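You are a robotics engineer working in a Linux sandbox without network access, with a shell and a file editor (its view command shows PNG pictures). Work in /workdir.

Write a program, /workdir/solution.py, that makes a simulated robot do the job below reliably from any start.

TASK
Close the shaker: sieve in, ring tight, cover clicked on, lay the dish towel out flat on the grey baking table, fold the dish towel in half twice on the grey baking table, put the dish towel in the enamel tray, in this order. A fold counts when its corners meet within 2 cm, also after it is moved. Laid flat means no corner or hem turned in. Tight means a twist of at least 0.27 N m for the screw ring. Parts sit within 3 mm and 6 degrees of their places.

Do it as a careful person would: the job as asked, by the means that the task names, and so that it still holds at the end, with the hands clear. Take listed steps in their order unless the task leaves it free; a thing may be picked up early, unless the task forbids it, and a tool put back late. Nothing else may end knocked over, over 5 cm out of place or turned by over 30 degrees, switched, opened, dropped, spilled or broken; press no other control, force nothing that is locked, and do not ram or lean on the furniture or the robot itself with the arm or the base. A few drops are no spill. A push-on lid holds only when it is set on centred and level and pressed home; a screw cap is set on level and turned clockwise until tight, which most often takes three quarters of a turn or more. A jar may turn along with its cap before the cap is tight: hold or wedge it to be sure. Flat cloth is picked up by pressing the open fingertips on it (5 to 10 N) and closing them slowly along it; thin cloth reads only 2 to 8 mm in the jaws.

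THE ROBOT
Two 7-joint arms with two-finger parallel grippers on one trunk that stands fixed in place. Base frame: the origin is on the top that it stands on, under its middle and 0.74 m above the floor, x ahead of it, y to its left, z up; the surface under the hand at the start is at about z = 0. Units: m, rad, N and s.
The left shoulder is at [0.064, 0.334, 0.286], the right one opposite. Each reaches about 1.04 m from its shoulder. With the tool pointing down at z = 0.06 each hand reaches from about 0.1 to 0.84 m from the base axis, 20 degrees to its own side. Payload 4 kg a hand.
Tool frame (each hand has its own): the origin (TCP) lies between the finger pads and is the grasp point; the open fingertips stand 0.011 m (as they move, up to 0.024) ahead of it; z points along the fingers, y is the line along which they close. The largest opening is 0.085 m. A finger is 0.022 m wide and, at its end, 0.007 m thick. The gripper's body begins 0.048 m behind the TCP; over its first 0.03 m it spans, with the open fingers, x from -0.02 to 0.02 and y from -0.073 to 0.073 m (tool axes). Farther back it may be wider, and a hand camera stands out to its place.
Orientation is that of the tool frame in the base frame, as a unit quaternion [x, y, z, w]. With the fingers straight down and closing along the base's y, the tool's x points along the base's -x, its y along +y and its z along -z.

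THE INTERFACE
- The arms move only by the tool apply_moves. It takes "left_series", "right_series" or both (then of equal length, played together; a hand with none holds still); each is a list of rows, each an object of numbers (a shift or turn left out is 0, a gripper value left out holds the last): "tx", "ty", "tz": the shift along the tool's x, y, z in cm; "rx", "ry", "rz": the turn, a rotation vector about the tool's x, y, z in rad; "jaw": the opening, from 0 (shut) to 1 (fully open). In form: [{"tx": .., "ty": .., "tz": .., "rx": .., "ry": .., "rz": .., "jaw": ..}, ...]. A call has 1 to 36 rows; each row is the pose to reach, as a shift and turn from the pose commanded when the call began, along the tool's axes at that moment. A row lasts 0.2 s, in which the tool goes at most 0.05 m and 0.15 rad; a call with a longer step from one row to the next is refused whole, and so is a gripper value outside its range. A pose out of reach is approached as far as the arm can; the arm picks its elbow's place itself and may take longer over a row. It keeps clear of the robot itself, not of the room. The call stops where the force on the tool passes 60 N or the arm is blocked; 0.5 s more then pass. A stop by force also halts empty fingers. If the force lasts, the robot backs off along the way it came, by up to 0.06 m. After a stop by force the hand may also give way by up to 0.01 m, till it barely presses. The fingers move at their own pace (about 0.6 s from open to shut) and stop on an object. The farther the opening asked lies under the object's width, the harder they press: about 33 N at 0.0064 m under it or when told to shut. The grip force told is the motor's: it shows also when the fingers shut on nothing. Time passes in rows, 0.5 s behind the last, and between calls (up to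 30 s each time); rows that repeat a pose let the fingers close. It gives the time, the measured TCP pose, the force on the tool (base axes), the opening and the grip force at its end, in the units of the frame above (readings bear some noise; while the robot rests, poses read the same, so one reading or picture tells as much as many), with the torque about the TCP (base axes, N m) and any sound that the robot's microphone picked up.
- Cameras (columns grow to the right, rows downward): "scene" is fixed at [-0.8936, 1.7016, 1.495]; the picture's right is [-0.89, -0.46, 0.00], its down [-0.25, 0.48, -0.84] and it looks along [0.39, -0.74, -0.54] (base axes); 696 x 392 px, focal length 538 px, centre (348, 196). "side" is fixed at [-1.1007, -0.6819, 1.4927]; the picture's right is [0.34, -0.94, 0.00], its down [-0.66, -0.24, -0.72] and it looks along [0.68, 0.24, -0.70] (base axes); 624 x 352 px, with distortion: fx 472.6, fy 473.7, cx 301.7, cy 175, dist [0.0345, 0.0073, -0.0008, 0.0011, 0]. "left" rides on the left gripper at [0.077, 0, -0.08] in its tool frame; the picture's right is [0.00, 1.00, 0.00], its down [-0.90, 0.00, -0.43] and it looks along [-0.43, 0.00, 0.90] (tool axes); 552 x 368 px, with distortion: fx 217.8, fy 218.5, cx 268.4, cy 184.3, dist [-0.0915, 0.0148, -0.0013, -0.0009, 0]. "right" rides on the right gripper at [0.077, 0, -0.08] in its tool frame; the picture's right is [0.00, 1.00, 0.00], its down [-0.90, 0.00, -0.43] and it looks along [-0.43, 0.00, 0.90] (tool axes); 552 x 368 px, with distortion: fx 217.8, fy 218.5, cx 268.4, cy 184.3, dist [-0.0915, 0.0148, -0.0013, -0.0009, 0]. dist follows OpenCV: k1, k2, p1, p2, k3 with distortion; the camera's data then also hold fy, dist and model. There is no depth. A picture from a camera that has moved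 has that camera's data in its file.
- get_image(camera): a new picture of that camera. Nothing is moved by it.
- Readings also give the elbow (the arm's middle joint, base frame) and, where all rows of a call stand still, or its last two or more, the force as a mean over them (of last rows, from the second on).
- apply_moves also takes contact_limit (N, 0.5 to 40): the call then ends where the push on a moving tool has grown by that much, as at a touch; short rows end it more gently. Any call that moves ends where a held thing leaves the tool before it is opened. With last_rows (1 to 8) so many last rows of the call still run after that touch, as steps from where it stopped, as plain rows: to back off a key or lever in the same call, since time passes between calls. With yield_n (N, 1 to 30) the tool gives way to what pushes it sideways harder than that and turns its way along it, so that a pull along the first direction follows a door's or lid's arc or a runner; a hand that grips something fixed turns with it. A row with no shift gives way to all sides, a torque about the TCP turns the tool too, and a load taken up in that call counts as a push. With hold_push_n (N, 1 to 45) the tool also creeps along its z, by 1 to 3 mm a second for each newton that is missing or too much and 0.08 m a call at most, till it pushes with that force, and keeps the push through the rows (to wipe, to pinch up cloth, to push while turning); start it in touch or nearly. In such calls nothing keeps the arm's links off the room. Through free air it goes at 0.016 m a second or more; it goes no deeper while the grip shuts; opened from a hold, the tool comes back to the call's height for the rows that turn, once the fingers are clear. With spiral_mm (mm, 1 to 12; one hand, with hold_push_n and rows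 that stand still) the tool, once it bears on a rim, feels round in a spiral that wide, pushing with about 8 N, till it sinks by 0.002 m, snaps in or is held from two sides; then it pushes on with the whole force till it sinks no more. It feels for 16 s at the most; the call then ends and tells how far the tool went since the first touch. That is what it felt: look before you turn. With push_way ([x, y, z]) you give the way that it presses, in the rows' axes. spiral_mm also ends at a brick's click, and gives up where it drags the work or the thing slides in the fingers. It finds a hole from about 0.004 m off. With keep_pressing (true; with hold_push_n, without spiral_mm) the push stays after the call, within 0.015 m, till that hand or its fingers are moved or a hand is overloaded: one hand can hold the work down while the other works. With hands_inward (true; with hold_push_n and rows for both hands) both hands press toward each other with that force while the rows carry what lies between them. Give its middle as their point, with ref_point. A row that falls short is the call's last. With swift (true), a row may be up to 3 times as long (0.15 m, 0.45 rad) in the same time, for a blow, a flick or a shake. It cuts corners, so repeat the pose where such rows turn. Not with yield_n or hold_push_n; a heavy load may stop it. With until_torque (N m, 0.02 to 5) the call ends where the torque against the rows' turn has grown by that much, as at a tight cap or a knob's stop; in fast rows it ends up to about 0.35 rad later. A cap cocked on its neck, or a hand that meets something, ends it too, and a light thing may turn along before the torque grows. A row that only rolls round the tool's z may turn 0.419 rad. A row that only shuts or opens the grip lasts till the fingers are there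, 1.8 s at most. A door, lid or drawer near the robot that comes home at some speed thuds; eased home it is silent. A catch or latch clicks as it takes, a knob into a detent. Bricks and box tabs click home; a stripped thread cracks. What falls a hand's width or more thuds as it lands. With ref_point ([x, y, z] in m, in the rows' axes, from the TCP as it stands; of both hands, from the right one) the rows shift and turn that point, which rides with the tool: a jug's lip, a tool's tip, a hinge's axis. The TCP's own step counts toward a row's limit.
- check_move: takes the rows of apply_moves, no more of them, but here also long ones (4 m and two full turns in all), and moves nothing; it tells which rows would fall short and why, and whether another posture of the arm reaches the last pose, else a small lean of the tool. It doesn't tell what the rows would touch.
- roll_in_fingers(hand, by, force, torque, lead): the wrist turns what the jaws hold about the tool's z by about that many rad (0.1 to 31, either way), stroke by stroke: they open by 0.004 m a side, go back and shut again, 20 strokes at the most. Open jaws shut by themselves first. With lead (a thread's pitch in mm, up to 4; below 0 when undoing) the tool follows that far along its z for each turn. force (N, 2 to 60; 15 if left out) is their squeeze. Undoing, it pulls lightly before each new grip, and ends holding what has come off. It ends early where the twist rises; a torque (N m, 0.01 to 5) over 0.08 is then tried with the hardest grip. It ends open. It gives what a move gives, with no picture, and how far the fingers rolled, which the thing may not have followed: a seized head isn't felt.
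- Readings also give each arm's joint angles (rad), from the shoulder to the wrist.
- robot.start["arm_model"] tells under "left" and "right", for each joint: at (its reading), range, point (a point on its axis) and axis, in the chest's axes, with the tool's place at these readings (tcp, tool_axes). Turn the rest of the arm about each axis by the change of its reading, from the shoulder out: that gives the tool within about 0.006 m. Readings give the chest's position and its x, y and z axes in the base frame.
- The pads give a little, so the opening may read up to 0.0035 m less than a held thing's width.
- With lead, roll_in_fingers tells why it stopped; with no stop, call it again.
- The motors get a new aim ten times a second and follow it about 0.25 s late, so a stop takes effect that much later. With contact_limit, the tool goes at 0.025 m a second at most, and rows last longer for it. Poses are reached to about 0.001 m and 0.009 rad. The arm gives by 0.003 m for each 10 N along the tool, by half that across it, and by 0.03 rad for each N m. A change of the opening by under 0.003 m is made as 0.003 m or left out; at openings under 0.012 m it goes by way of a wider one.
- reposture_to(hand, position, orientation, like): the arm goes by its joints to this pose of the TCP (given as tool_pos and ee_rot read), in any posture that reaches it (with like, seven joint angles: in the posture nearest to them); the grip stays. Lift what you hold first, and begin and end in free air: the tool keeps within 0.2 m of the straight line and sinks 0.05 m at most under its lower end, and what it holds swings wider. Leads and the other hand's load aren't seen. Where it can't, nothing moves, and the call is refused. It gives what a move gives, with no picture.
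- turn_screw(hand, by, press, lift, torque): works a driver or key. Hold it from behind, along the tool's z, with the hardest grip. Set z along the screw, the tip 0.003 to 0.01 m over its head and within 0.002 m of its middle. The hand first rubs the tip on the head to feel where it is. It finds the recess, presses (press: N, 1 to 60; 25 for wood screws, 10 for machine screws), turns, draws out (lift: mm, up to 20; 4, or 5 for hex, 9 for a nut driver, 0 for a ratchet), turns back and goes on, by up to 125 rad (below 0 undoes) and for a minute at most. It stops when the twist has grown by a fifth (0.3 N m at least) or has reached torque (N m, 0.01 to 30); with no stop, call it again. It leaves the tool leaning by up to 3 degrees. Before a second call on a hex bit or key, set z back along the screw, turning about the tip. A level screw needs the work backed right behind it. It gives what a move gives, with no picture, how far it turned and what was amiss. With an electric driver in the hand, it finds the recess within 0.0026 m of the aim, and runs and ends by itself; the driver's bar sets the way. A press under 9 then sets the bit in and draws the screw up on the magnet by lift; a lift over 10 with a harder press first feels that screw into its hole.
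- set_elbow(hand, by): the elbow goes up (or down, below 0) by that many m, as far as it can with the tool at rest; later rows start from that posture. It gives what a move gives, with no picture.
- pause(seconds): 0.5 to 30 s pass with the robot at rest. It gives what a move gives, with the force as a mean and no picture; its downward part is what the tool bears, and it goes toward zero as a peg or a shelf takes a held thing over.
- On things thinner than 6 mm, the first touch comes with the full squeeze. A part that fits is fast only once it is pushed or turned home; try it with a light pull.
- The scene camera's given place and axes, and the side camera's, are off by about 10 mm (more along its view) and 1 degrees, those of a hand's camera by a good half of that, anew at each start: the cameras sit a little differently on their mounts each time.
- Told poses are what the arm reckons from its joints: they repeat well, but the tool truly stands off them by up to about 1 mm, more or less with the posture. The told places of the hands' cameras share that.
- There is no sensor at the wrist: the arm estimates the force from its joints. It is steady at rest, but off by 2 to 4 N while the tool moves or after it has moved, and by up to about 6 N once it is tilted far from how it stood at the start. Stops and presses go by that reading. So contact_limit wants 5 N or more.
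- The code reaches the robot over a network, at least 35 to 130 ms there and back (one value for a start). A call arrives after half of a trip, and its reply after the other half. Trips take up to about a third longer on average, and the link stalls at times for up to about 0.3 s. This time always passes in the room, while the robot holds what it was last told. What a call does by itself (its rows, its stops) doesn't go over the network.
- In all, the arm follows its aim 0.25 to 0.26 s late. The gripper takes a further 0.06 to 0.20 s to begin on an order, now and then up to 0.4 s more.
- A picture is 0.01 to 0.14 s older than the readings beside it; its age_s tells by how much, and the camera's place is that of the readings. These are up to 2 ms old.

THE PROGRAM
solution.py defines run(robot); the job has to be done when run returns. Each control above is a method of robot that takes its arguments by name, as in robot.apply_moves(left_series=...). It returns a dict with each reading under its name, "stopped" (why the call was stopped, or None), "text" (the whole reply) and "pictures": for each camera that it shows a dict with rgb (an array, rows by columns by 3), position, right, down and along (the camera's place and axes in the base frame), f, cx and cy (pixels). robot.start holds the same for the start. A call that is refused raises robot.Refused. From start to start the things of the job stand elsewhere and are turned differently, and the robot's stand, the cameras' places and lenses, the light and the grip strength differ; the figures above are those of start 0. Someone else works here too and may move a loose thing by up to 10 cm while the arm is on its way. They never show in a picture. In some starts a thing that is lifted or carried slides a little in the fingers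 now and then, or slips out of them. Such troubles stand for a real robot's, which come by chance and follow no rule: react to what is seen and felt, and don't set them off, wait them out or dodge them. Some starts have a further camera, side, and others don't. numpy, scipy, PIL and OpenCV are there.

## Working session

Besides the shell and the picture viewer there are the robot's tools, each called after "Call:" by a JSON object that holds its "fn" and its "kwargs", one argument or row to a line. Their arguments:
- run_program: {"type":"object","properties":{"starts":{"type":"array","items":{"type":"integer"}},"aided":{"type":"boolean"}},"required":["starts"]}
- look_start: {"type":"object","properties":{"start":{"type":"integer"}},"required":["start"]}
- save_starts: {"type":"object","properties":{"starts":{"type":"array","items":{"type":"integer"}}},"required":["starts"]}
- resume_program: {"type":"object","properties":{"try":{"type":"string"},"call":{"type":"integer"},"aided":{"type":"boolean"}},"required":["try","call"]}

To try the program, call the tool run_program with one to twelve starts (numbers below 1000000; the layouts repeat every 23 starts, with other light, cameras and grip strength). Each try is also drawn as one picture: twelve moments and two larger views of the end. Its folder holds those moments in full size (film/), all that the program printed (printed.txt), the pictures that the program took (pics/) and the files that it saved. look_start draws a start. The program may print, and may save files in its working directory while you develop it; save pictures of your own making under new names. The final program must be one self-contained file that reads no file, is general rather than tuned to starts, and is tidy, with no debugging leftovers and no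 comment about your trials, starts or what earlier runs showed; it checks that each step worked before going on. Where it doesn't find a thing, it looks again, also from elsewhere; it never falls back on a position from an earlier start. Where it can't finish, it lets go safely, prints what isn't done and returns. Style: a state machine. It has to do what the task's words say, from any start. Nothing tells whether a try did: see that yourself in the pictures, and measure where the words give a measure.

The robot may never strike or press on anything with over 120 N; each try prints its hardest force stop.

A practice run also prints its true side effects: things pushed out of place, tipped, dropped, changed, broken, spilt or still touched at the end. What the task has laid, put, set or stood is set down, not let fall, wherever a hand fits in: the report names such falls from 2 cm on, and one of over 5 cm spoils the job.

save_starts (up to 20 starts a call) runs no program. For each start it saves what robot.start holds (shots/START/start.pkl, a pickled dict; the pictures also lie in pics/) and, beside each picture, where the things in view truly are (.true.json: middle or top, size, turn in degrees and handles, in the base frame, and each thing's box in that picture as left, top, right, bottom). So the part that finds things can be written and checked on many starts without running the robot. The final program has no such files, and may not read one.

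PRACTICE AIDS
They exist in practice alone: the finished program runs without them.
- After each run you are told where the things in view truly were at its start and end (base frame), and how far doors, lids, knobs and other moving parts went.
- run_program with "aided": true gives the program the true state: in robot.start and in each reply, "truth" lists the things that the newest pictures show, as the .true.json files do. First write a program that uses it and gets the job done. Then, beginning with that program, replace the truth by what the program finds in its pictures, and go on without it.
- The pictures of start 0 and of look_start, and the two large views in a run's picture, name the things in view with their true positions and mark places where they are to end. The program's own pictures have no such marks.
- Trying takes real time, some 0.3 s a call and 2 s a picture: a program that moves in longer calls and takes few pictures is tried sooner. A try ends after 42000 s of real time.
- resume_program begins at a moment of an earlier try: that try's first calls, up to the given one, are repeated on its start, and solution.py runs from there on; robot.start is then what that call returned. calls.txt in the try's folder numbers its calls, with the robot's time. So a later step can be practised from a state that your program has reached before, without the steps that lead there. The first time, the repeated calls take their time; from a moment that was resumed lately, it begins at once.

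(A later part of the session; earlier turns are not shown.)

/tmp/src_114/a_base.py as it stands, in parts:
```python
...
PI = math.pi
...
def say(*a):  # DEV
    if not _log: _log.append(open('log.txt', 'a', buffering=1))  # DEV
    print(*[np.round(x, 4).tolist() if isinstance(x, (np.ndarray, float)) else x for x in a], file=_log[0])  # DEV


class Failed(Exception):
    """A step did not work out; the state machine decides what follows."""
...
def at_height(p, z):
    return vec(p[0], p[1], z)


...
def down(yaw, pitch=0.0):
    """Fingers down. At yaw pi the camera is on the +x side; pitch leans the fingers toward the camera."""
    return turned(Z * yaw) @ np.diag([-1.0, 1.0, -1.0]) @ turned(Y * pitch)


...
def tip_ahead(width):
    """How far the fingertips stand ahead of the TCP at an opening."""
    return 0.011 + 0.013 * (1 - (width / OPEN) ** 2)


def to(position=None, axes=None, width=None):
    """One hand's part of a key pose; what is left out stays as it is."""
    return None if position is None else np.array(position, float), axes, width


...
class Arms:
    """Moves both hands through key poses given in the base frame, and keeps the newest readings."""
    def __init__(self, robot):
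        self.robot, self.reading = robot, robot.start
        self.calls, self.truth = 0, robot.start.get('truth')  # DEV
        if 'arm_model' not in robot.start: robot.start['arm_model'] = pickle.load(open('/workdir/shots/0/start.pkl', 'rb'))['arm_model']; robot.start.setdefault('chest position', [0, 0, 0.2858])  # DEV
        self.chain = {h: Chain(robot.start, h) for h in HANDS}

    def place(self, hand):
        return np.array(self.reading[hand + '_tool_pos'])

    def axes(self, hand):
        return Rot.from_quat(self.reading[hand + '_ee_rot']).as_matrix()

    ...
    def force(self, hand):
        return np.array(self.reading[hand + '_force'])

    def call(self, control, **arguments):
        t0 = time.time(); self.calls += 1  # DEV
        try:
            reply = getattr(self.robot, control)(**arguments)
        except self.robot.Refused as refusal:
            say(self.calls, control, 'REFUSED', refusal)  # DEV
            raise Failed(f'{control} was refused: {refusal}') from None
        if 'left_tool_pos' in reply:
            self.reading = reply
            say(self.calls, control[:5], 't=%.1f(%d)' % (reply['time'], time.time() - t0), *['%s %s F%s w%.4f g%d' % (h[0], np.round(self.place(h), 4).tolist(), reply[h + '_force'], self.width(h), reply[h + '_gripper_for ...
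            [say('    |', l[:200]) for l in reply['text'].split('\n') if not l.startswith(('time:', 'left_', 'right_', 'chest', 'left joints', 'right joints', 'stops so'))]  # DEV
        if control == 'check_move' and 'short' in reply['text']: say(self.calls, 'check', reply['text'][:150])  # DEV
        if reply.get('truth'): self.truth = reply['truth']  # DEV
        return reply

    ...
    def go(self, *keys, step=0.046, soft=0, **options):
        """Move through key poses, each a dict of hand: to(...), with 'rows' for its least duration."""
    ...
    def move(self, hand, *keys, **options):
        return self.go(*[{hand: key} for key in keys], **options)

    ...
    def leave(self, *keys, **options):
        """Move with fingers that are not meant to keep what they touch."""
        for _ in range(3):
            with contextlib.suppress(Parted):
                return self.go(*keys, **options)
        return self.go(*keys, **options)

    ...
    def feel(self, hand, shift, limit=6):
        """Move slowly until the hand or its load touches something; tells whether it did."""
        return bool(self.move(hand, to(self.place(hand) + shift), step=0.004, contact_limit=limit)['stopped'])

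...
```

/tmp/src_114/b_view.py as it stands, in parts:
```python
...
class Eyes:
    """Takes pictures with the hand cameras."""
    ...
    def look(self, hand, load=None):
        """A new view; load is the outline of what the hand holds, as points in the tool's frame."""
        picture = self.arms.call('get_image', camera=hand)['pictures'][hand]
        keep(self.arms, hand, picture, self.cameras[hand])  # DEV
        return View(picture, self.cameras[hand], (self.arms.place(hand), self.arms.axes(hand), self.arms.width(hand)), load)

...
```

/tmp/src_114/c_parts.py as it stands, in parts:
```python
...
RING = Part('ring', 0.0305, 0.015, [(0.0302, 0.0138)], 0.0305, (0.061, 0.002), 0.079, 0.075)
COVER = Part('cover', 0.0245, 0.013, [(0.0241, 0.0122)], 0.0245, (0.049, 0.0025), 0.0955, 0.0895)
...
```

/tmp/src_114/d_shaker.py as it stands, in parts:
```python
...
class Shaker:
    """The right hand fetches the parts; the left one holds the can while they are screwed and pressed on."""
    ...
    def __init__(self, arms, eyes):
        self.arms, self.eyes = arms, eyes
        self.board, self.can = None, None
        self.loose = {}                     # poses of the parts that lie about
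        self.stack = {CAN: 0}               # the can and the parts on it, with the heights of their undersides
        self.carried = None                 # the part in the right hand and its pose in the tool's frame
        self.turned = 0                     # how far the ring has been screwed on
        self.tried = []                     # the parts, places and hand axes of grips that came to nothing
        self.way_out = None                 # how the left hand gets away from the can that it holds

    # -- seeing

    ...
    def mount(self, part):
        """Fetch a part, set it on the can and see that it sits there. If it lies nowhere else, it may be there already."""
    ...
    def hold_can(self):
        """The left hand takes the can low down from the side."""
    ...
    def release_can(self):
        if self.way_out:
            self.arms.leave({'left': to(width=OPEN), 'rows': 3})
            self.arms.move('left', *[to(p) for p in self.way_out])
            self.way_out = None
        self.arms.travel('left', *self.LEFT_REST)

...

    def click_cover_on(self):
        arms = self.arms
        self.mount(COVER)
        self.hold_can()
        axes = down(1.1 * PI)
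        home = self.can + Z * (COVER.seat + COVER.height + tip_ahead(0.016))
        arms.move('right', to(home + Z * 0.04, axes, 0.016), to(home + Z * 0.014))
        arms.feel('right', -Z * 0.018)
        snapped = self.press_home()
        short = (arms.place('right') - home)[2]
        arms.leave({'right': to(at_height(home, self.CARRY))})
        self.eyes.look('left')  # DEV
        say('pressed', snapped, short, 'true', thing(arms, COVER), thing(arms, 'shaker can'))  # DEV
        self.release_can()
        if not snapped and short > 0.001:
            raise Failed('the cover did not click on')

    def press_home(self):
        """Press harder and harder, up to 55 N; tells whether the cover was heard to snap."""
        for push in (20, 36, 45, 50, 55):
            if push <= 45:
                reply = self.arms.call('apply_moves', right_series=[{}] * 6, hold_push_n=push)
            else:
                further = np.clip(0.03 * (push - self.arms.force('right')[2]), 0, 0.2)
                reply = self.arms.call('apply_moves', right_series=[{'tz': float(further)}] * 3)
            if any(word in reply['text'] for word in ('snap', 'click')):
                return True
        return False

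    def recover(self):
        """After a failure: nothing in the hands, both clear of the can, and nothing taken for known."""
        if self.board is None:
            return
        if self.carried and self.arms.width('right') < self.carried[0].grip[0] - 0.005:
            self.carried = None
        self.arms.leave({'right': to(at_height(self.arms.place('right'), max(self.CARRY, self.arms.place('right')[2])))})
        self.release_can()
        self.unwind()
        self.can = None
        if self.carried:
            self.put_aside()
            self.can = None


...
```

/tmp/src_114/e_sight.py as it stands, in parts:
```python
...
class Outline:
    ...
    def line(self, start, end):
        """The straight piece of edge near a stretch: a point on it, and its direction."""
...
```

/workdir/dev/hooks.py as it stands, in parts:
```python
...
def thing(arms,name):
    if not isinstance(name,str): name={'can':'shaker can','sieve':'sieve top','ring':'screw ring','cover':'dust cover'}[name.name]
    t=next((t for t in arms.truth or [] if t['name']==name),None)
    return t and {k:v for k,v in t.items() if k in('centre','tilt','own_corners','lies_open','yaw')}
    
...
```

```bash
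cd /workdir; sed -n 110,190p src/c_parts.py; grep -l "pressed False" runs/*/log.txt; f=$(grep -l "pressed False" runs/*/log.txt | head -1); n=$(grep -n "pressed False" $f | head -1 | cut -d: -f1); sed -n "$((n-22)),$((n+1))p" $f | cut -c1-190; echo ------; n=$(grep -n "pressed True" runs/113_start309/log.txt | head -1 | cut -d: -f1); sed -n "$((n-18)),$((n+1))p" runs/113_start309/log.txt | cut -c1-190
```

```text
    def outline(self, base, axis, view, count=48):
        """The part's rim; of two rims, what lies outside the other as the view sees it."""
        circles = [self.circle(base, axis, radius, height, count) for radius, height in self.rims]
        shows = [np.ones(points.shape[:-1], bool) for points, _ in circles]
        for own, other in ((0, 1), (1, 0)) if len(circles) == 2 else ():
            points, (radius, height) = circles[own][0], self.rims[other]
            sight = view.place - points
            rise = (height - self.rims[own][1]) / np.maximum((sight * axis[..., None, :]).sum(axis=-1), 1e-3)
            shows[own] = norm(points + sight * rise[..., None] - (base + axis * height)[..., None, :]) > radius + 0.0005
        return (*(np.concatenate(both, axis=-2) for both in zip(*circles)), np.concatenate(shows, axis=-1))

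    def image(self, view):
        return view.colour[..., 1].copy() if self is RING else view.colour

    def looks(self, base, axis, view):
        """How well the colours inside the outline suit the part, from 0 to 1."""
        radius = {RING: 0.026, CAN: 0.025}.get(self, 0.6 * self.rims[0][0])
        pixels = view.project(self.circle(base, axis, radius, self.height, 8)[0])
        red, yellow, level = (sample(image, pixels) for image in (view.redness, view.yellowness, view.level))
        if self is RING:
            return np.clip((red - np.maximum(yellow, 0) - 0.2) / 0.3, 0, 1).mean(axis=-1)
        suits = np.clip((0.35 - np.abs(yellow) - np.abs(red)) / 0.15, 0, 1)
        if self is COVER:
            suits = suits * np.clip((level - 0.4) / 0.5, 0, 1) * np.clip(1.3 - 6 * level.std(axis=-1), 0, 1)[..., None]
        if self is SIEVE:
            suits = suits * np.clip((1.3 - level) / 0.5, 0.2, 1) * np.clip(level / 0.15, 0, 1)
        return suits.mean(axis=-1)

    def evidence(self, bases, axes, views, solids=()):
        """For each pose, how well the pictures bear it out, from 0 to 1."""
        total = weight = 0
        for view in views:
            points, along, shows = self.outline(bases, axes, view, 20)
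            pixels, normals = edge_normals(view, points, along)
            shows = shows * sample(view.clear(solids), pixels)
            image = cv2.GaussianBlur(self.image(view), (0, 0), 0.8)
            fall = sample(image, pixels - 1.5 * normals) - sample(image, pixels + 1.5 * normals)
            contrast = np.maximum(fall, 0) if self is RING else norm(fall)
            total += (contrast / (contrast + 0.1) * shows).sum(axis=-1) * self.looks(bases, axes, view)
            weight += shows.sum(axis=-1)
        return total / (weight + 6)

    def fit(self, base, axis, views, solids=(), reaches=(3, 2, 1.5), slack=(0.005, 0.1)):
        """Refine a pose; slack is how far its height and its tilt may be off. Also tells the share of edges found."""
        def pose(values):
            return values[:3], unit(axis + vec(*values[3:] * 10, 0))

        def prior(values):
            return (values - np.r_[base, 0, 0]) / [0.02, 0.02, slack[0], slack[1] / 10, slack[1] / 10] * 2

        values, share = fit_outline(np.r_[base, 0, 0], lambda v, view: self.outline(*pose(v), view),
                                    [(v, self.image(v), v.clear(solids)) for v in views], reaches, prior)
        return (*pose(values), share)


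CAN = Part('can', 0.028, 0.085, [(0.0263, 0.085)], 0.028)
SIEVE = Part('sieve', 0.026, 0.019, [(0.02, 0.018), (0.026, 0.0073)], 0.023, (0.040, 0.0102), 0.079, 0.079)
RING = Part('ring', 0.0305, 0.015, [(0.0302, 0.0138)], 0.0305, (0.061, 0.002), 0.079, 0.075)
COVER = Part('cover', 0.0245, 0.013, [(0.0241, 0.0122)], 0.0245, (0.049, 0.0025), 0.0955, 0.0895)
PARTS = (SIEVE, RING, COVER)


def grid(centre, reach, step):
    offsets = np.arange(-reach, reach + step / 2, step)
    return np.stack(np.meshgrid(centre[0] + offsets, centre[1] + offsets, [0.0]), axis=-1).reshape(-1, 3)


def search(part, views, bases, axes, slack, solids=()):
    """The pose near one of these that the pictures bear out best, and how well, from 0 to 1."""
    likely = sum(part.looks(bases, axes, view) for view in views) > 0.3 * len(views)
    bases, axes, found = bases[likely], axes[likely], []
    scores = part.evidence(bases, axes, views, solids) if likely.any() else np.zeros(1)
    while len(found) < 4 and scores.max() > max([0.25] + [score for score, _ in found]):
        best = scores.argmax()
        base, axis, share = part.fit(bases[best], axes[best], views, solids, slack=slack(bases[best]))
        say('search', part.name, base, axis, 'score %.2f share %.2f' % (scores[best], share))  # DEV
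        found.append((scores[best] * share, (base, axis)))
        scores[norm(bases - bases[best]) < 0.015] = 0
    return max(found, key=lambda fit: fit[0], default=(0, None))
runs/100_start109/log.txt
109 apply t=232.2(2) r [0.166, 0.0993, 0.1766] F[1.8, 0.9, -0.1] w0.0851 g0
110 pic p110r
sits cover [-0.0, 0.0004, -0.0004] 1.0 true {'centre': [0.195, 0.127, 0.113], 'yaw': 73.0, 'tilt': 0} {'centre': [0.195, 0.127, 0.055], 'yaw': -103.0, 'tilt': 0}
111 apply t=234.1(5) r [0.1657, 0.0989, 0.1947] F[1.2, -1.2, -1.2] w0.0851 g0
113 apply t=236.7(7) l [0.3637, 0.1572, 0.1517] F[2.0, 0.0, 2.1] w0.0851 g0
115 apply t=238.5(4) l [0.264, 0.1277, 0.0492] F[2.3, 2.0, 2.4] w0.0851 g0
116 apply t=242.9(12) l [0.199, 0.1275, 0.0456] F[2.6, 2.9, 2.7] w0.0851 g0
117 apply t=244.8(9) l [0.1991, 0.1276, 0.0456] F[2.8, 2.8, 2.9] w0.0543 g39
118 pic p118r
sight cover [0.195, 0.1285, 0.1072] score 0.65 share 1.00 true [0.195, 0.128, 0.113]
119 apply t=246.2(7) r [0.1952, 0.1288, 0.1528] F[-0.3, 0.3, 0.6] w0.0156 g0
120 apply t=247.9(9) r [0.1952, 0.1286, 0.144] F[0.4, -0.4, 1.3] w0.0156 g0
    | stopped in row 6 (right hand): the force on the tool changed by as much as was asked; the commanded pose now lies on the row's line, as far along as the tool got
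121 apply t=249.7(9) r [0.1957, 0.1297, 0.1421] F[-0.8, -4.7, 19.3] w0.0160 g1
122 apply t=251.9(14) r [0.1963, 0.1304, 0.1393] F[-2.6, -9.0, 36.4] w0.0141 g8
123 apply t=253.7(10) r [0.1965, 0.1309, 0.1392] F[-3.6, -10.9, 45.5] w0.0141 g8
124 apply t=254.8(7) r [0.1965, 0.1309, 0.139] F[-3.3, -9.8, 47.1] w0.0141 g7
125 apply t=256.0(7) r [0.1966, 0.1312, 0.1389] F[-3.5, -10.8, 50.6] w0.0141 g8
126 apply t=256.9(5) r [0.1942, 0.126, 0.1489] F[1.1, 0.2, -0.8] w0.0160 g0
    | stopped in row 1 (right hand): the held thing left the tool; the commanded pose is now the measured one
127 apply t=258.4(8) r [0.1953, 0.1278, 0.1738] F[0.2, 0.0, -0.2] w0.0160 g0
128 pic p128l
pressed False 0.0009 true {'centre': [0.195, 0.128, 0.109], 'yaw': 73.0, 'tilt': 0} {'centre': [0.195, 0.127, 0.055], 'yaw': -104.0, 'tilt': 0}
129 apply t=260.5(5) l [0.199, 0.1273, 0.0455] F[2.9, 2.4, 2.9] w0.0851 g0
------
109 apply t=215.5(1) r [0.1692, 0.0974, 0.1957] F[0.4, 0.0, -0.3] w0.0850 g0
111 apply t=218.0(2) l [0.3673, 0.155, 0.1521] F[2.1, 0.5, 1.5] w0.0850 g0
113 apply t=219.9(2) l [0.2663, 0.1257, 0.0482] F[1.6, 0.8, 3.8] w0.0850 g0
114 apply t=224.4(3) l [0.2015, 0.1242, 0.0466] F[1.6, 0.7, 1.6] w0.0850 g0
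115 apply t=226.9(3) l [0.2019, 0.1256, 0.0455] F[2.6, -1.6, 1.3] w0.0542 g36
116 pic p116r
sight cover [0.1968, 0.1251, 0.1064] score 0.64 share 1.00 true [0.196, 0.125, 0.113]
117 apply t=228.2(2) r [0.1968, 0.1256, 0.1519] F[-1.0, 0.9, 1.1] w0.0160 g0
118 apply t=230.0(3) r [0.1966, 0.1254, 0.1432] F[0.1, -0.9, 2.6] w0.0160 g0
    | stopped in row 6 (right hand): the force on the tool changed by as much as was asked; the commanded pose now lies on the row's line, as far along as the tool got
119 apply t=231.8(5) r [0.1969, 0.1259, 0.1408] F[-1.8, -3.5, 18.6] w0.0164 g1
120 apply t=233.6(4) r [0.1977, 0.1267, 0.1397] F[-4.1, -7.7, 35.4] w0.0148 g9
121 apply t=235.4(4) r [0.1974, 0.1261, 0.1386] F[-3.6, -9.0, 43.3] w0.0144 g8
    | heard: snap
122 apply t=236.3(2) r [0.1953, 0.1248, 0.1531] F[0.0, -0.4, 0.7] w0.0160 g0
    | stopped in row 1 (right hand): the held thing left the tool; the commanded pose is now the measured one
123 apply t=237.2(1) r [0.1969, 0.1245, 0.1751] F[-0.2, 0.1, 0.0] w0.0160 g0
124 pic p124l
pressed True 0.0006 true {'centre': [0.197, 0.125, 0.109], 'yaw': -36.0, 'tilt': 0} {'centre': [0.197, 0.125, 0.055], 'yaw': -103.0, 'tilt': 0}
125 apply t=239.3(2) l [0.2019, 0.1255, 0.0456] F[3.6, -0.1, 1.4] w0.0850 g0
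```

View /workdir/runs/112_start309/film.png

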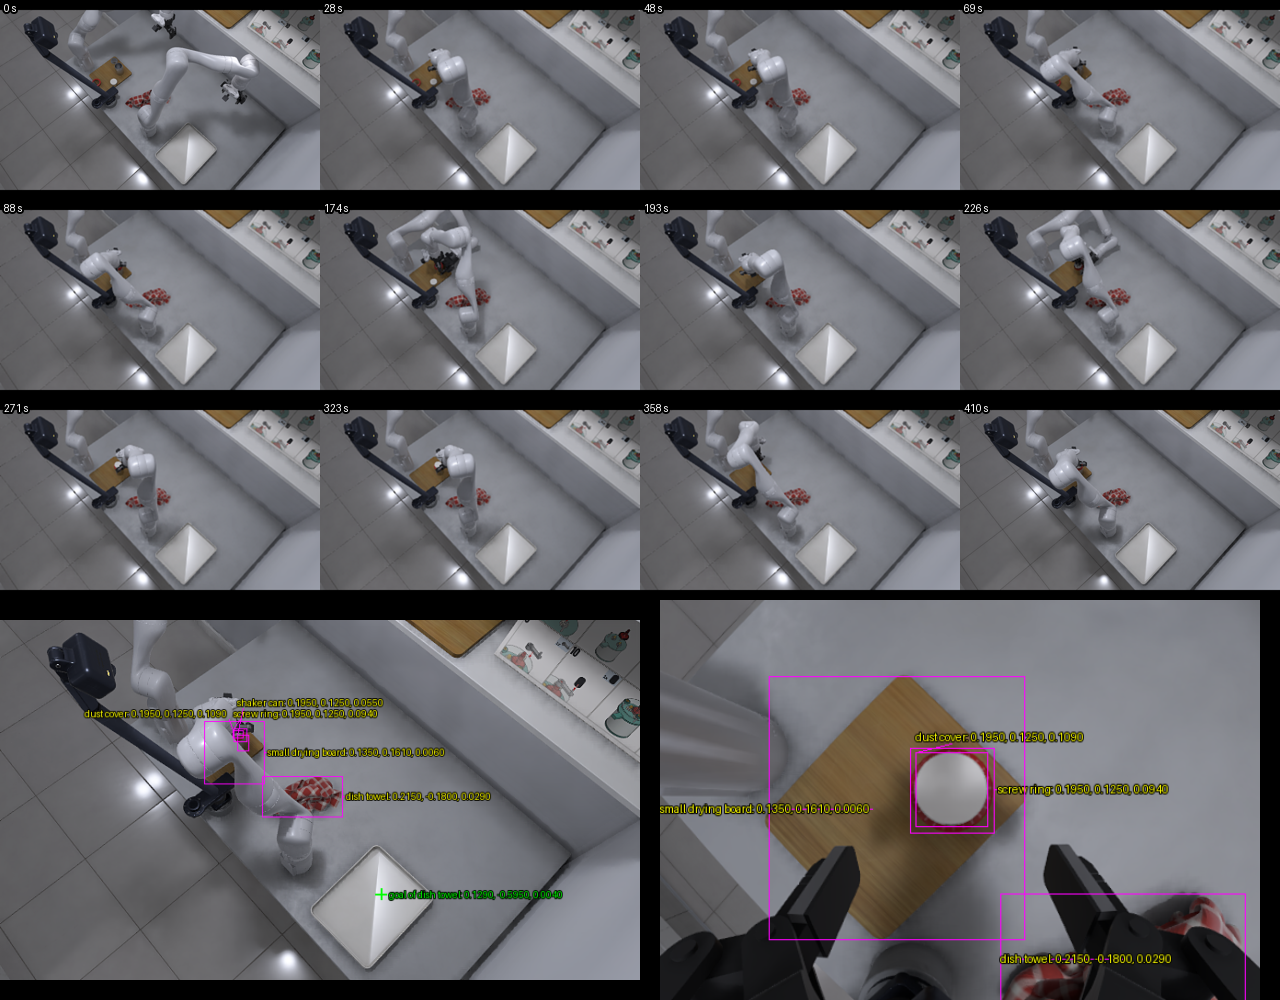

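```bash
cd /workdir; awk '$2>208 && $2<242' runs/112_start309/calls.txt; cat dev/t.py; cat dev/build.py; sed -n 1,200p dev/helpers.py 2>/dev/null | head -150; ls dev
```

```text
94 208.4 s apply_moves
95 208.6 s check_move
96 210.4 s apply_moves
97 214.8 s apply_moves
98 217.5 s apply_moves
99 217.6 s get_image
100 219.4 s apply_moves
101 221.0 s apply_moves
102 222.8 s apply_moves
103 224.6 s apply_moves
104 226.4 s apply_moves
105 227.7 s apply_moves
106 228.9 s apply_moves
107 229.8 s apply_moves
108 230.6 s apply_moves
109 232.7 s apply_moves
110 234.1 s apply_moves
111 234.2 s check_move
112 237.2 s apply_moves
113 238.0 s apply_moves
114 238.1 s check_move
115 238.9 s apply_moves
116 239.0 s check_move
def run(robot):
    job=restore(robot,'113_start205'); job.folding.pale=np.array([False,True]); job.stop=('inspect','untangle','take out')
    def second():
        job.folding.second_fold(job.outline,job.corners,True); return 'find tray'
    job.states['second fold']=State(second,5,1,'inspect')
    job.run('inspect half')
import sys,glob,re
"usage: build.py [final] [test.py]"
parts=[open(f).read() for f in sorted(glob.glob('/workdir/src/[a-z]_*.py'))]
src=''.join(parts)
args=sys.argv[1:]
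if 'final' in args:
    src=''.join(l for l in src.splitlines(True) if not l.rstrip().endswith('# DEV'))
    src=re.sub(r'\n{4,}','\n\n\n',src).rstrip()+'\n'
else:
    src+='\n'+open('/workdir/dev/hooks.py').read()
    for a in args: src+='\n'+open(a).read()
open('/workdir/solution.py','w').write(src)
compile(src,'solution.py','exec')
build.py
cfeat.py
cfeat2.py
cset.py
cshow.py
diff.py
dry.py
e_sight_air.py
f_towel_air.py
f_towel_v1.py
face.py
ff.py
fold_head.py
fold_tail.py
g.sh
geo.py
hooks.py
l.sh
last.sh
layers.py
lib0.py
lib1.py
lib2.py
lint.py
load.py
mont.py
off.py
r.sh
seq.py
shear.py
spreads.py
stack.py
state_200.pkl
state_201.pkl
state_202.pkl
state_203.pkl
state_204.pkl
state_205.pkl
state_206.pkl
state_207.pkl
state_208.pkl
state_209.pkl
state_210.pkl
state_211.pkl
state_3.pkl
state_6.pkl
sum.sh
sv.py
t.py
t1.py
t_const.py
t_parts.py
t_parts2.py
t_plan.py
t_tips.py
top.py
tow.py
x.sh
```

```bash
cd /workdir; cat dev/hooks.py; cat > dev/t.py <<'EOF'
def run(robot):
    arms=Arms(robot); eyes=Eyes(arms); s=Shaker(arms,eyes)
    def show(w):
        arms.call('get_image',camera='left'); say(w,thing(arms,COVER),thing(arms,RING),thing(arms,'shaker can'))
    p0=arms.place('right'); axes=arms.axes('right'); say('touch',p0,'left',arms.place('left'),arms.force('left'))
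    show('before')
    say('snap',s.press_home()); say('left',arms.place('left'),arms.force('left')); show('pressed')
    arms.leave({'right':to(p0+Z*0.02)}); show('off')
    def pull():
        g=at_height(p0,0.012+COVER.seat+0.003+tip_ahead(0.049))
        arms.leave({'right':to(p0+Z*0.02,None,0.07)}); arms.leave({'right':to(g)})
        arms.go({'right':to(width=0.054)},{'right':to(width=0.043),'rows':2}); show('gripped')
        for k in range(10):
            arms.go({'right':to(g+Z*0.001*(k+1)),'rows':2}); say('left',arms.force('left'))
        show('pulled')
        arms.go({'right':to(g+Z*0.006),'rows':2})
        arms.leave({'right':to(width=0.07),'rows':2}); arms.leave({'right':to(p0+Z*0.02)}); show('let go')
    pull()
    arms.move('right',to(p0+Z*0.02,None,0.016),to(p0+Z*0.008)); arms.feel('right',-Z*0.016)
    say('snap',s.press_home()); show('pressed')
    arms.leave({'right':to(p0+Z*0.02)}); show('off')
    pull()
EOF
python3 dev/build.py dev/t.py
```

```text
def keep(arms, camera, picture, cam=None, tag=''):
    name='p%03d%s'%(arms.calls,camera[0])
    d=dict(picture); d['last']={k:v for k,v in arms.reading.items() if k not in('pictures','arm_model')}; d['truth']=arms.truth; d['cam']=camera
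    if cam: d['mount']=cam.mount.copy(); d['grey']=cam.grey
    pickle.dump(d,open(name+'.pkl','wb'))
    cv2.imwrite(name+tag+'.png',picture['rgb'][:,:,::-1])
    if not tag: say(arms.calls,'pic',name)
def thing(arms,name):
    if not isinstance(name,str): name={'can':'shaker can','sieve':'sieve top','ring':'screw ring','cover':'dust cover'}[name.name]
    t=next((t for t in arms.truth or [] if t['name']==name),None)
    return t and {k:v for k,v in t.items() if k in('centre','tilt','own_corners','lies_open','yaw')}
    
def corners(arms):
    return np.array(thing(arms,'dish towel')['own_corners'])
def gaps(arms,tag):
    t=thing(arms,'dish towel')
    if not t: return say('GAPS',tag,'unseen')
    c=np.array(t['own_corners']); D=lambda i,j:int(1000*norm(c[i]-c[j]))
    say('GAPS',tag,' '.join('(%d %d %d)'%tuple(np.round(p*1000)) for p in c),'01:%d 32:%d 03:%d 12:%d 02:%d 13:%d'%(D(0,1),D(3,2),D(0,3),D(1,2),D(0,2),D(1,3)),t.get('lies_open'))
def snap(eyes,tag,hands=HANDS):
    for h in hands:
        p=eyes.arms.call('get_image',camera=h)['pictures'][h]; keep(eyes.arms,h,p,eyes.cameras.get(h),tag)
    gaps(eyes.arms,tag)
def lowest(arms):
    t=thing(arms,'dish towel')
    if not t: return 'unseen'
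    c=np.array(t['own_corners']); return 'true', int(c[:,2].argmin()), c[c[:,2].argmin()].tolist()
def draw(arms,o):
    p=o.plan; im=cv2.applyColorMap(np.clip((p.dye+0.2)*200,0,255).astype(np.uint8),cv2.COLORMAP_TURBO)
    for q,tr in zip(((o.points-p.origin)*1000).astype(int),o.true): im[q[0],q[1]]=255*tr
    t=thing(arms,'dish towel')
    for i,c in enumerate(t['own_corners'] if t else []):
        q=((np.array(c)-p.origin)*1000).astype(int); cv2.circle(im,(int(q[1]),int(q[0])),2,(255,0,255),-1)
    for tip in o.tips():
        q=((tip.place-p.origin)*1000).astype(int); r=(q+tip.out*30).astype(int); cv2.line(im,(int(q[1]),int(q[0])),(int(r[1]),int(r[0])),(255,255,255) if tip.angle<1.9 else (0,0,0),2)
    cv2.imwrite('p%03dmap.png'%arms.calls,im[::-1,::-1]); gaps(arms,'survey')
def start_no(): return int(os.getcwd().split('start')[-1]) if 'start' in os.getcwd() else 0
def setup(robot):
    job=Job(robot); arms,eyes,sh=job.arms,job.eyes,job.shaker; f='/workdir/dev/state_%d.pkl'%start_no()
    if not os.path.exists(f):
        sh.prepare()
        pickle.dump(({h:(c.mount,c.grey) for h,c in eyes.cameras.items()},sh.can,[RING.solid(*sh.loose[RING])] if RING in sh.loose else []),open(f,'wb'))
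    cams,can,red=pickle.load(open(f,'rb'))
    job.spreading,job.folding=[k(arms,eyes,Board(vec(0.135,0.16,0,0.1,0.125)),red) for k in (Spreading,Folding)]
    for h in HANDS: eyes.cameras[h].mount,eyes.cameras[h].grey=cams[h]
    return job
def peek(eyes,hand='left'):
    eyes.arms.call('get_image',camera=hand); return corners(eyes.arms)
def mm(v): return np.round(np.array(v)*1000).astype(int).tolist()
def restore(robot,run):
    import glob
    job=Job(robot); arms,eyes=job.arms,job.eyes
    for h in HANDS:
        d=pickle.load(open(sorted(glob.glob('/workdir/runs/%s/p*%s.pkl'%(run,h[0])))[-1],'rb'))
        eyes.cameras[h].mount,eyes.cameras[h].grey=d['mount'],d['grey']
    job.spreading,job.folding=[k(arms,eyes,Board(vec(0.135,0.16,0,0.1,0.125)),[RING.solid(vec(0.196,0.125,0.087),Z)]) for k in (Spreading,Folding)]
    return job
def nearest_corner(arms,corner,out):
    t=thing(arms,'dish towel')
    if not t: return None
    c=np.array(t['own_corners']); i=int(norm(c-corner).argmin()); return 'c%d'%i, 'd', mm((corner-c[i])@out), 'z', mm(c[i,2])
```

Call:
{"fn": "resume_program", "kwargs": {
  "try": "112_start309",
  "call": 101,
  "aided": true
}}

```text
start 309: the program ran to its end; ended at 283 s after 59 calls; force stops 0; side effects: shaker can is still touched; picture: runs/115_start309/film.png
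truly, at the start (base frame, m): sieve top middle [0.222, 0.224, 0.022], turned 30.0 degrees; screw ring middle [0.019, 0.167, 0.02], turned -67.0 degrees; dust cover middle [0.111, 0.092, 0.019], turned 30.0 degrees; dish towel middle [0.215, -0.18, 0.029], its own corners [[0.274, -0.283, 0.001], [0.179, -0.166, 0.001], [0.077, -0.135, 0.001], [0.304, -0.244, 0.036]], 16% lying open; grey baking table top [0.33, -0.23, 0.0], turned 90.0 degrees; towel tray top [0.129, -0.595, 0.004], turned -89.0 degrees
truly, at the end (base frame, m): sieve top middle [0.195, 0.124, 0.1], turned -100.0 degrees; screw ring middle [0.194, 0.125, 0.094], turned 56.0 degrees; dust cover middle [0.194, 0.125, 0.109], turned 0.0 degrees; dish towel middle [0.215, -0.18, 0.029], its own corners [[0.274, -0.283, 0.001], [0.179, -0.166, 0.001], [0.077, -0.135, 0.001], [0.304, -0.244, 0.036]], 16% lying open; grey baking table top [0.33, -0.23, 0.0], turned 90.0 degrees; towel tray top [0.129, -0.595, 0.004], turned -89.0 degrees; shaker can middle [0.194, 0.125, 0.055], turned -102.0 degrees; small drying board middle [0.135, 0.161, 0.006], turned -90.0 degrees
```

```bash
cd /workdir; cut -c1-260 runs/115*/log.txt
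```

```text
touch [0.1951, 0.1247, 0.1457] left [0.1998, 0.1258, 0.0462] [3.0, 0.0, 1.5]
before {'centre': [0.194, 0.125, 0.115], 'yaw': 0.0, 'tilt': 1} {'centre': [0.195, 0.125, 0.094], 'yaw': 56.0, 'tilt': 0} {'centre': [0.195, 0.125, 0.055], 'yaw': -102.0, 'tilt': 0}
2 apply t=222.9(4) r [0.196, 0.126, 0.1429] F[-0.2, -4.4, 20.8] w0.0164 g1
3 apply t=224.8(4) r [0.196, 0.1267, 0.1396] F[-1.2, -8.5, 36.8] w0.0148 g10
4 apply t=226.6(4) r [0.1961, 0.1271, 0.1394] F[-1.9, -9.3, 43.5] w0.0148 g9
5 apply t=227.8(2) r [0.1961, 0.1272, 0.1394] F[-1.4, -9.2, 46.6] w0.0148 g10
6 apply t=229.0(2) r [0.1963, 0.1275, 0.1389] F[-1.7, -10.5, 50.5] w0.0148 g9
snap False
left [0.2003, 0.1277, 0.0458] [3.9, 5.7, 0.9]
pressed {'centre': [0.195, 0.128, 0.109], 'yaw': 0.0, 'tilt': 0} {'centre': [0.195, 0.127, 0.094], 'yaw': 56.0, 'tilt': 0} {'centre': [0.195, 0.127, 0.054], 'yaw': -102.0, 'tilt': 0}
8 apply t=230.2(2) r [0.1938, 0.1213, 0.1392] F[0.6, 1.6, 1.5] w0.0164 g0
    | heard: snap
    | stopped in row 1 (right hand): the held thing left the tool; the commanded pose is now the measured one
9 apply t=231.0(2) r [0.1953, 0.1246, 0.1657] F[-0.6, 0.6, -1.4] w0.0160 g0
off {'centre': [0.195, 0.125, 0.109], 'yaw': 0.0, 'tilt': 0} {'centre': [0.195, 0.125, 0.094], 'yaw': 56.0, 'tilt': 0} {'centre': [0.195, 0.125, 0.055], 'yaw': -102.0, 'tilt': 0}
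11 apply t=232.3(2) r [0.1954, 0.1249, 0.1654] F[-0.6, 0.4, -0.6] w0.0706 g0
12 apply t=233.1(1) r [0.1949, 0.1243, 0.1246] F[-0.3, 0.1, -0.1] w0.0706 g0
13 apply t=234.9(4) r [0.1946, 0.1247, 0.1246] F[0.0, -0.6, 0.3] w0.0488 g21
gripped {'centre': [0.195, 0.125, 0.109], 'yaw': 0.0, 'tilt': 0} {'centre': [0.195, 0.125, 0.094], 'yaw': 56.0, 'tilt': 0} {'centre': [0.195, 0.125, 0.055], 'yaw': -102.0, 'tilt': 0}
15 apply t=236.1(2) r [0.1946, 0.1248, 0.1246] F[-0.5, -0.6, 1.1] w0.0488 g21
left [4.2, -1.6, 1.4]
16 apply t=237.1(2) r [0.1947, 0.1245, 0.1253] F[-0.5, 0.5, -4.0] w0.0488 g21
left [4.4, -2.1, 4.4]
17 apply t=238.1(2) r [0.1954, 0.1245, 0.1264] F[-2.2, 0.6, -5.9] w0.0488 g21
left [5.7, -1.4, 7.0]
18 apply t=239.1(2) r [0.1952, 0.1249, 0.1277] F[-1.9, -0.3, -9.7] w0.0488 g21
left [5.2, 0.0, 10.6]
19 apply t=240.2(2) r [0.1948, 0.1247, 0.1282] F[-0.9, -0.3, -11.6] w0.0488 g21
left [2.3, -1.1, 11.6]
20 apply t=241.2(2) r [0.1953, 0.1249, 0.1294] F[-2.1, 0.2, -14.4] w0.0488 g21
left [4.3, -0.2, 15.0]
21 apply t=242.2(2) r [0.1949, 0.1246, 0.1303] F[-1.6, 1.0, -16.8] w0.0488 g21
left [3.5, -0.8, 17.2]
22 apply t=243.2(2) r [0.1949, 0.1242, 0.1313] F[-2.3, 1.8, -18.6] w0.0488 g21
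left [3.0, -1.7, 16.8]
23 apply t=244.2(2) r [0.1953, 0.1246, 0.1331] F[-2.5, 0.5, -18.9] w0.0488 g21
left [3.6, -0.8, 17.5]
24 apply t=245.2(2) r [0.1952, 0.1248, 0.1343] F[-2.1, 0.4, -18.2] w0.0488 g21
left [3.2, -1.0, 16.7]
pulled {'centre': [0.195, 0.124, 0.115], 'yaw': 0.0, 'tilt': 1} {'centre': [0.195, 0.124, 0.101], 'yaw': 56.0, 'tilt': 1} {'centre': [0.194, 0.124, 0.061], 'yaw': -102.0, 'tilt': 1}
26 apply t=246.3(2) r [0.1953, 0.1249, 0.1328] F[-1.5, -0.6, -13.0] w0.0488 g20
27 apply t=249.0(5) r [0.1954, 0.1255, 0.1296] F[0.0, 0.6, 0.6] w0.0698 g0
28 apply t=250.0(2) r [0.195, 0.1241, 0.1727] F[-1.3, -0.7, -0.6] w0.0698 g0
let go {'centre': [0.195, 0.125, 0.109], 'yaw': 0.0, 'tilt': 0} {'centre': [0.195, 0.125, 0.094], 'yaw': 56.0, 'tilt': 0} {'centre': [0.195, 0.125, 0.055], 'yaw': -102.0, 'tilt': 0}
30 apply t=251.6(3) r [0.1953, 0.1244, 0.1537] F[0.0, -0.7, 0.6] w0.0160 g0
31 apply t=253.7(4) r [0.1951, 0.1244, 0.139] F[1.2, 1.3, 3.0] w0.0160 g0
32 apply t=255.5(4) r [0.1953, 0.1253, 0.1386] F[0.1, -3.3, 19.8] w0.0164 g2
33 apply t=257.8(5) r [0.1955, 0.1275, 0.1383] F[-2.7, -4.6, 36.0] w0.0129 g3
34 apply t=259.6(3) r [0.1957, 0.128, 0.1382] F[-3.4, -7.0, 45.2] w0.0133 g3
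35 apply t=260.8(2) r [0.1955, 0.1281, 0.1382] F[-2.8, -6.6, 46.6] w0.0133 g3
36 apply t=262.0(2) r [0.1956, 0.1283, 0.1381] F[-3.1, -7.4, 50.2] w0.0133 g3
snap False
pressed {'centre': [0.195, 0.127, 0.108], 'yaw': 0.0, 'tilt': 0} {'centre': [0.195, 0.127, 0.094], 'yaw': 56.0, 'tilt': 0} {'centre': [0.195, 0.127, 0.054], 'yaw': -102.0, 'tilt': 0}
38 apply t=263.2(2) r [0.1952, 0.1208, 0.1389] F[1.8, 1.4, 2.5] w0.0160 g0
    | stopped in row 1 (right hand): the held thing left the tool; the commanded pose is now the measured one
39 apply t=264.0(1) r [0.1952, 0.1249, 0.1659] F[0.1, -0.6, -0.3] w0.0164 g0
off {'centre': [0.194, 0.125, 0.108], 'yaw': 0.0, 'tilt': 0} {'centre': [0.194, 0.125, 0.094], 'yaw': 56.0, 'tilt': 0} {'centre': [0.194, 0.125, 0.055], 'yaw': -102.0, 'tilt': 0}
41 apply t=265.6(2) r [0.1952, 0.1249, 0.1658] F[-0.3, -0.3, 0.2] w0.0710 g0
42 apply t=266.4(1) r [0.1952, 0.1242, 0.1243] F[-0.5, 0.8, -0.1] w0.0710 g0
43 apply t=268.0(3) r [0.1948, 0.1245, 0.124] F[-0.3, 2.0, 0.3] w0.0488 g19
gripped {'centre': [0.194, 0.124, 0.108], 'yaw': 0.0, 'tilt': 0} {'centre': [0.194, 0.124, 0.094], 'yaw': 56.0, 'tilt': 0} {'centre': [0.194, 0.124, 0.055], 'yaw': -102.0, 'tilt': 0}
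45 apply t=269.3(3) r [0.1947, 0.1245, 0.1242] F[-0.1, 1.9, -1.2] w0.0488 g19
left [4.4, -2.3, 3.6]
46 apply t=270.3(2) r [0.1952, 0.1249, 0.1254] F[-0.6, 0.7, -3.9] w0.0488 g19
left [4.3, -0.6, 7.3]
47 apply t=271.3(2) r [0.1951, 0.1245, 0.1264] F[-0.5, 2.1, -6.8] w0.0488 g19
left [4.6, -1.8, 9.0]
48 apply t=272.3(2) r [0.1949, 0.1245, 0.1274] F[-0.3, 2.4, -9.7] w0.0488 g19
left [4.5, -1.1, 9.6]
49 apply t=273.3(2) r [0.195, 0.1245, 0.1285] F[0.0, 1.4, -12.9] w0.0488 g19
left [5.1, -1.8, 13.8]
50 apply t=274.3(2) r [0.1952, 0.1251, 0.1294] F[-0.8, 0.2, -14.6] w0.0488 g19
left [5.3, 0.1, 15.7]
51 apply t=275.4(2) r [0.195, 0.1248, 0.1298] F[-0.4, 0.7, -15.2] w0.0488 g19
left [3.4, -0.1, 15.7]
52 apply t=276.4(2) r [0.1954, 0.1248, 0.1324] F[-0.5, 0.7, -16.2] w0.0488 g19
left [4.4, -0.1, 15.8]
53 apply t=277.4(2) r [0.1953, 0.1243, 0.1339] F[0.1, 0.7, -15.6] w0.0488 g19
left [3.8, -0.7, 15.2]
54 apply t=278.4(2) r [0.1952, 0.1242, 0.1342] F[0.2, 0.6, -15.4] w0.0488 g18
left [3.8, -0.6, 14.9]
pulled {'centre': [0.195, 0.124, 0.114], 'yaw': 0.0, 'tilt': 1} {'centre': [0.194, 0.124, 0.1], 'yaw': 56.0, 'tilt': 1} {'centre': [0.194, 0.124, 0.06], 'yaw': -102.0, 'tilt': 1}
56 apply t=279.5(2) r [0.1951, 0.1252, 0.1324] F[0.4, -1.2, -9.8] w0.0488 g19
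57 apply t=282.0(5) r [0.1953, 0.1254, 0.1298] F[1.3, -1.0, 1.4] w0.0698 g0
58 apply t=283.0(1) r [0.1948, 0.1247, 0.1719] F[0.3, 0.4, -0.8] w0.0698 g0
let go {'centre': [0.194, 0.125, 0.109], 'yaw': 0.0, 'tilt': 0} {'centre': [0.194, 0.125, 0.094], 'yaw': 56.0, 'tilt': 0} {'centre': [0.194, 0.125, 0.055], 'yaw': -102.0, 'tilt': 0}
```

```bash
cd /workdir; python3 - <<'EOF'
import re
def sub(f,a,b):
    s=open(f).read(); assert s.count(a)==1,(f,a,s.count(a)); open(f,'w').write(s.replace(a,b))
sub('src/a_base.py',"""        self.robot, self.reading = robot, robot.start
""","""        self.robot, self.reading = robot, robot.start
        self.snaps = 0          # how many the microphone has picked up
""")
sub('src/a_base.py',"""        if 'left_tool_pos' in reply:
            self.reading = reply
""","""        self.snaps += any(line.startswith('heard:') and ('snap' in line or 'click' in line) for line in reply['text'].split('\\n'))
        if 'left_tool_pos' in reply:
            self.reading = reply
""")
s=open('src/d_shaker.py').read()
a=s.index("    def click_cover_on(self):"); b=s.index("    def recover(self):")
new='''    def click_cover_on(self):
        arms = self.arms
        self.mount(COVER)
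        self.hold_can()
        axes = down(1.1 * PI)
        home = self.can + Z * (COVER.seat + COVER.height + tip_ahead(0.016))
        arms.move('right', to(home + Z * 0.04, axes, 0.016), to(home + Z * 0.014))
        arms.feel('right', -Z * 0.018)
        self.snaps_before = arms.snaps if self.snaps_before is None else self.snaps_before
        self.press_home()
        if (arms.place('right') - home)[2] < 0.003:
            self.stack[COVER] = COVER.seat
        arms.leave({'right': to(at_height(home, self.CARRY))})
        self.eyes.look('left')  # DEV
        say('pressed', self.clicked(), 'true', thing(arms, COVER), thing(arms, 'shaker can'))  # DEV
        self.release_can()
        if not self.clicked():
            raise Failed('the cover did not click on')

    def clicked(self):
        return self.snaps_before is not None and self.arms.snaps > self.snaps_before

    def press_home(self):
        """Press harder and harder, up to 55 N, and ease off again, till the cover snaps.

        It takes only when it is centred, so the hand gives way to the sideways force that builds up.
        """
        arms = self.arms
        for push in (20, 36, 36, 45, 45, 50, 55, 30, 15, 8):
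            if self.clicked():
                return
            tx, ty, _ = (arms.axes('right').T @ arms.force('right') * 0.04).clip(-0.4, 0.4).tolist()
            if push <= 45:
                arms.call('apply_moves', right_series=[{'tx': tx, 'ty': ty}] * 6, hold_push_n=push)
            else:
                further = float(np.clip(0.03 * (push - arms.force('right')[2]), 0, 0.2))
                arms.call('apply_moves', right_series=[{'tx': tx, 'ty': ty, 'tz': further}] * 3)

'''
open('src/d_shaker.py','w').write(s[:a]+new+s[b:])
sub('src/d_shaker.py',"""        self.way_out = None                 # how the left hand gets away from the can that it holds
""","""        self.way_out = None                 # how the left hand gets away from the can that it holds
        self.snaps_before = None            # how many snaps had been heard when the cover was first pressed
""")
EOF
cat > dev/t.py <<'EOF'
def run(robot):
    arms=Arms(robot); eyes=Eyes(arms); s=Shaker(arms,eyes)
    def show(w):
        arms.call('get_image',camera='left'); say(w,thing(arms,COVER),thing(arms,RING),thing(arms,'shaker can'))
    p0=arms.place('right'); axes=arms.axes('right'); say('touch',p0,'left',arms.place('left'),arms.force('left'))
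    s.snaps_before=0
    s.press_home(); say('left',arms.place('left'),arms.force('left'),s.clicked()); show('pressed')
    s.snaps_before=10
    s.press_home(); say('left',arms.place('left'),arms.force('left'),s.clicked()); show('pressed')
    arms.leave({'right':to(p0+Z*0.02)}); show('off')
EOF
python3 dev/build.py dev/t.py
```

```text
(no output)
```

Call:
{"fn": "resume_program", "kwargs": {
  "try": "112_start309",
  "call": 101,
  "aided": true
}}

```text
start 309: the program ran to its end; ended at 248 s after 19 calls; force stops 0; side effects: shaker can is still touched; picture: runs/116_start309/film.png
truly, at the start (base frame, m): sieve top middle [0.222, 0.224, 0.022], turned 30.0 degrees; screw ring middle [0.019, 0.167, 0.02], turned -67.0 degrees; dust cover middle [0.111, 0.092, 0.019], turned 30.0 degrees; dish towel middle [0.215, -0.18, 0.029], its own corners [[0.274, -0.283, 0.001], [0.179, -0.166, 0.001], [0.077, -0.135, 0.001], [0.304, -0.244, 0.036]], 16% lying open; grey baking table top [0.33, -0.23, 0.0], turned 90.0 degrees; towel tray top [0.129, -0.595, 0.004], turned -89.0 degrees
truly, at the end (base frame, m): screw ring middle [0.195, 0.125, 0.094], turned 56.0 degrees; dust cover middle [0.195, 0.125, 0.108], turned 0.0 degrees; dish towel middle [0.215, -0.18, 0.029], its own corners [[0.274, -0.283, 0.001], [0.179, -0.166, 0.001], [0.077, -0.135, 0.001], [0.304, -0.244, 0.036]], 16% lying open; grey baking table top [0.33, -0.23, 0.0], turned 90.0 degrees; towel tray top [0.129, -0.595, 0.004], turned -89.0 degrees; shaker can middle [0.195, 0.125, 0.055], turned -102.0 degrees; small drying board middle [0.135, 0.16, 0.006], turned -90.0 degrees
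```

```bash
cd /workdir; cut -c1-260 $(ls -d runs/11[6-9]* | tail -1)/log.txt
```

```text
touch [0.1951, 0.1247, 0.1457] left [0.1998, 0.1258, 0.0462] [3.0, 0.0, 1.5]
1 apply t=222.8(4) r [0.1961, 0.1261, 0.143] F[-0.1, -4.4, 21.2] w0.0164 g2
2 apply t=224.6(4) r [0.196, 0.1259, 0.1396] F[-1.7, -5.1, 35.9] w0.0168 g3
3 apply t=226.4(4) r [0.1959, 0.1258, 0.1396] F[-0.9, -3.9, 35.6] w0.0164 g2
4 apply t=228.2(4) r [0.196, 0.1251, 0.1387] F[-1.4, -4.3, 44.2] w0.0168 g3
    | heard: snap
left [0.2, 0.1264, 0.0458] [3.5, 3.1, 1.2] True
pressed {'centre': [0.195, 0.126, 0.108], 'yaw': 0.0, 'tilt': 0} {'centre': [0.195, 0.126, 0.094], 'yaw': 56.0, 'tilt': 0} {'centre': [0.195, 0.126, 0.054], 'yaw': -102.0, 'tilt': 0}
6 apply t=230.2(4) r [0.1953, 0.1242, 0.1386] F[0.8, 3.3, 20.2] w0.0164 g2
7 apply t=232.0(4) r [0.1956, 0.1247, 0.1384] F[-0.3, -2.1, 35.3] w0.0164 g2
8 apply t=233.8(3) r [0.1958, 0.1243, 0.1384] F[-1.3, -1.5, 35.2] w0.0164 g2
9 apply t=235.6(4) r [0.1958, 0.1244, 0.1382] F[-1.1, -3.2, 44.4] w0.0168 g3
10 apply t=238.3(6) r [0.1957, 0.1242, 0.1384] F[-0.1, -3.4, 42.7] w0.0144 g10
11 apply t=239.5(2) r [0.1957, 0.1242, 0.1384] F[-0.4, -2.8, 45.8] w0.0144 g10
12 apply t=240.7(2) r [0.1957, 0.124, 0.1384] F[-0.8, -1.3, 48.8] w0.0144 g9
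13 apply t=242.6(4) r [0.1955, 0.1232, 0.1382] F[1.2, 2.6, 28.8] w0.0133 g6
14 apply t=244.4(4) r [0.1954, 0.1227, 0.1385] F[1.2, 2.9, 15.9] w0.0125 g3
15 apply t=246.2(4) r [0.1954, 0.1222, 0.139] F[0.6, 3.5, 7.7] w0.0121 g1
left [0.1995, 0.1255, 0.046] [2.8, -2.8, 1.8] False
pressed {'centre': [0.194, 0.125, 0.109], 'yaw': 0.0, 'tilt': 1} {'centre': [0.194, 0.125, 0.094], 'yaw': 56.0, 'tilt': 0} {'centre': [0.194, 0.125, 0.055], 'yaw': -102.0, 'tilt': 0}
17 apply t=247.2(2) r [0.1938, 0.1211, 0.1603] F[-0.3, 1.0, 0.0] w0.0117 g0
    | stopped in row 1 (right hand): the held thing left the tool; the commanded pose is now the measured one
18 apply t=248.0(1) r [0.1952, 0.125, 0.1655] F[0.0, 0.0, 0.1] w0.0160 g0
off {'centre': [0.195, 0.125, 0.108], 'yaw': 0.0, 'tilt': 0} {'centre': [0.195, 0.125, 0.094], 'yaw': 56.0, 'tilt': 0} {'centre': [0.195, 0.125, 0.055], 'yaw': -102.0, 'tilt': 0}
```

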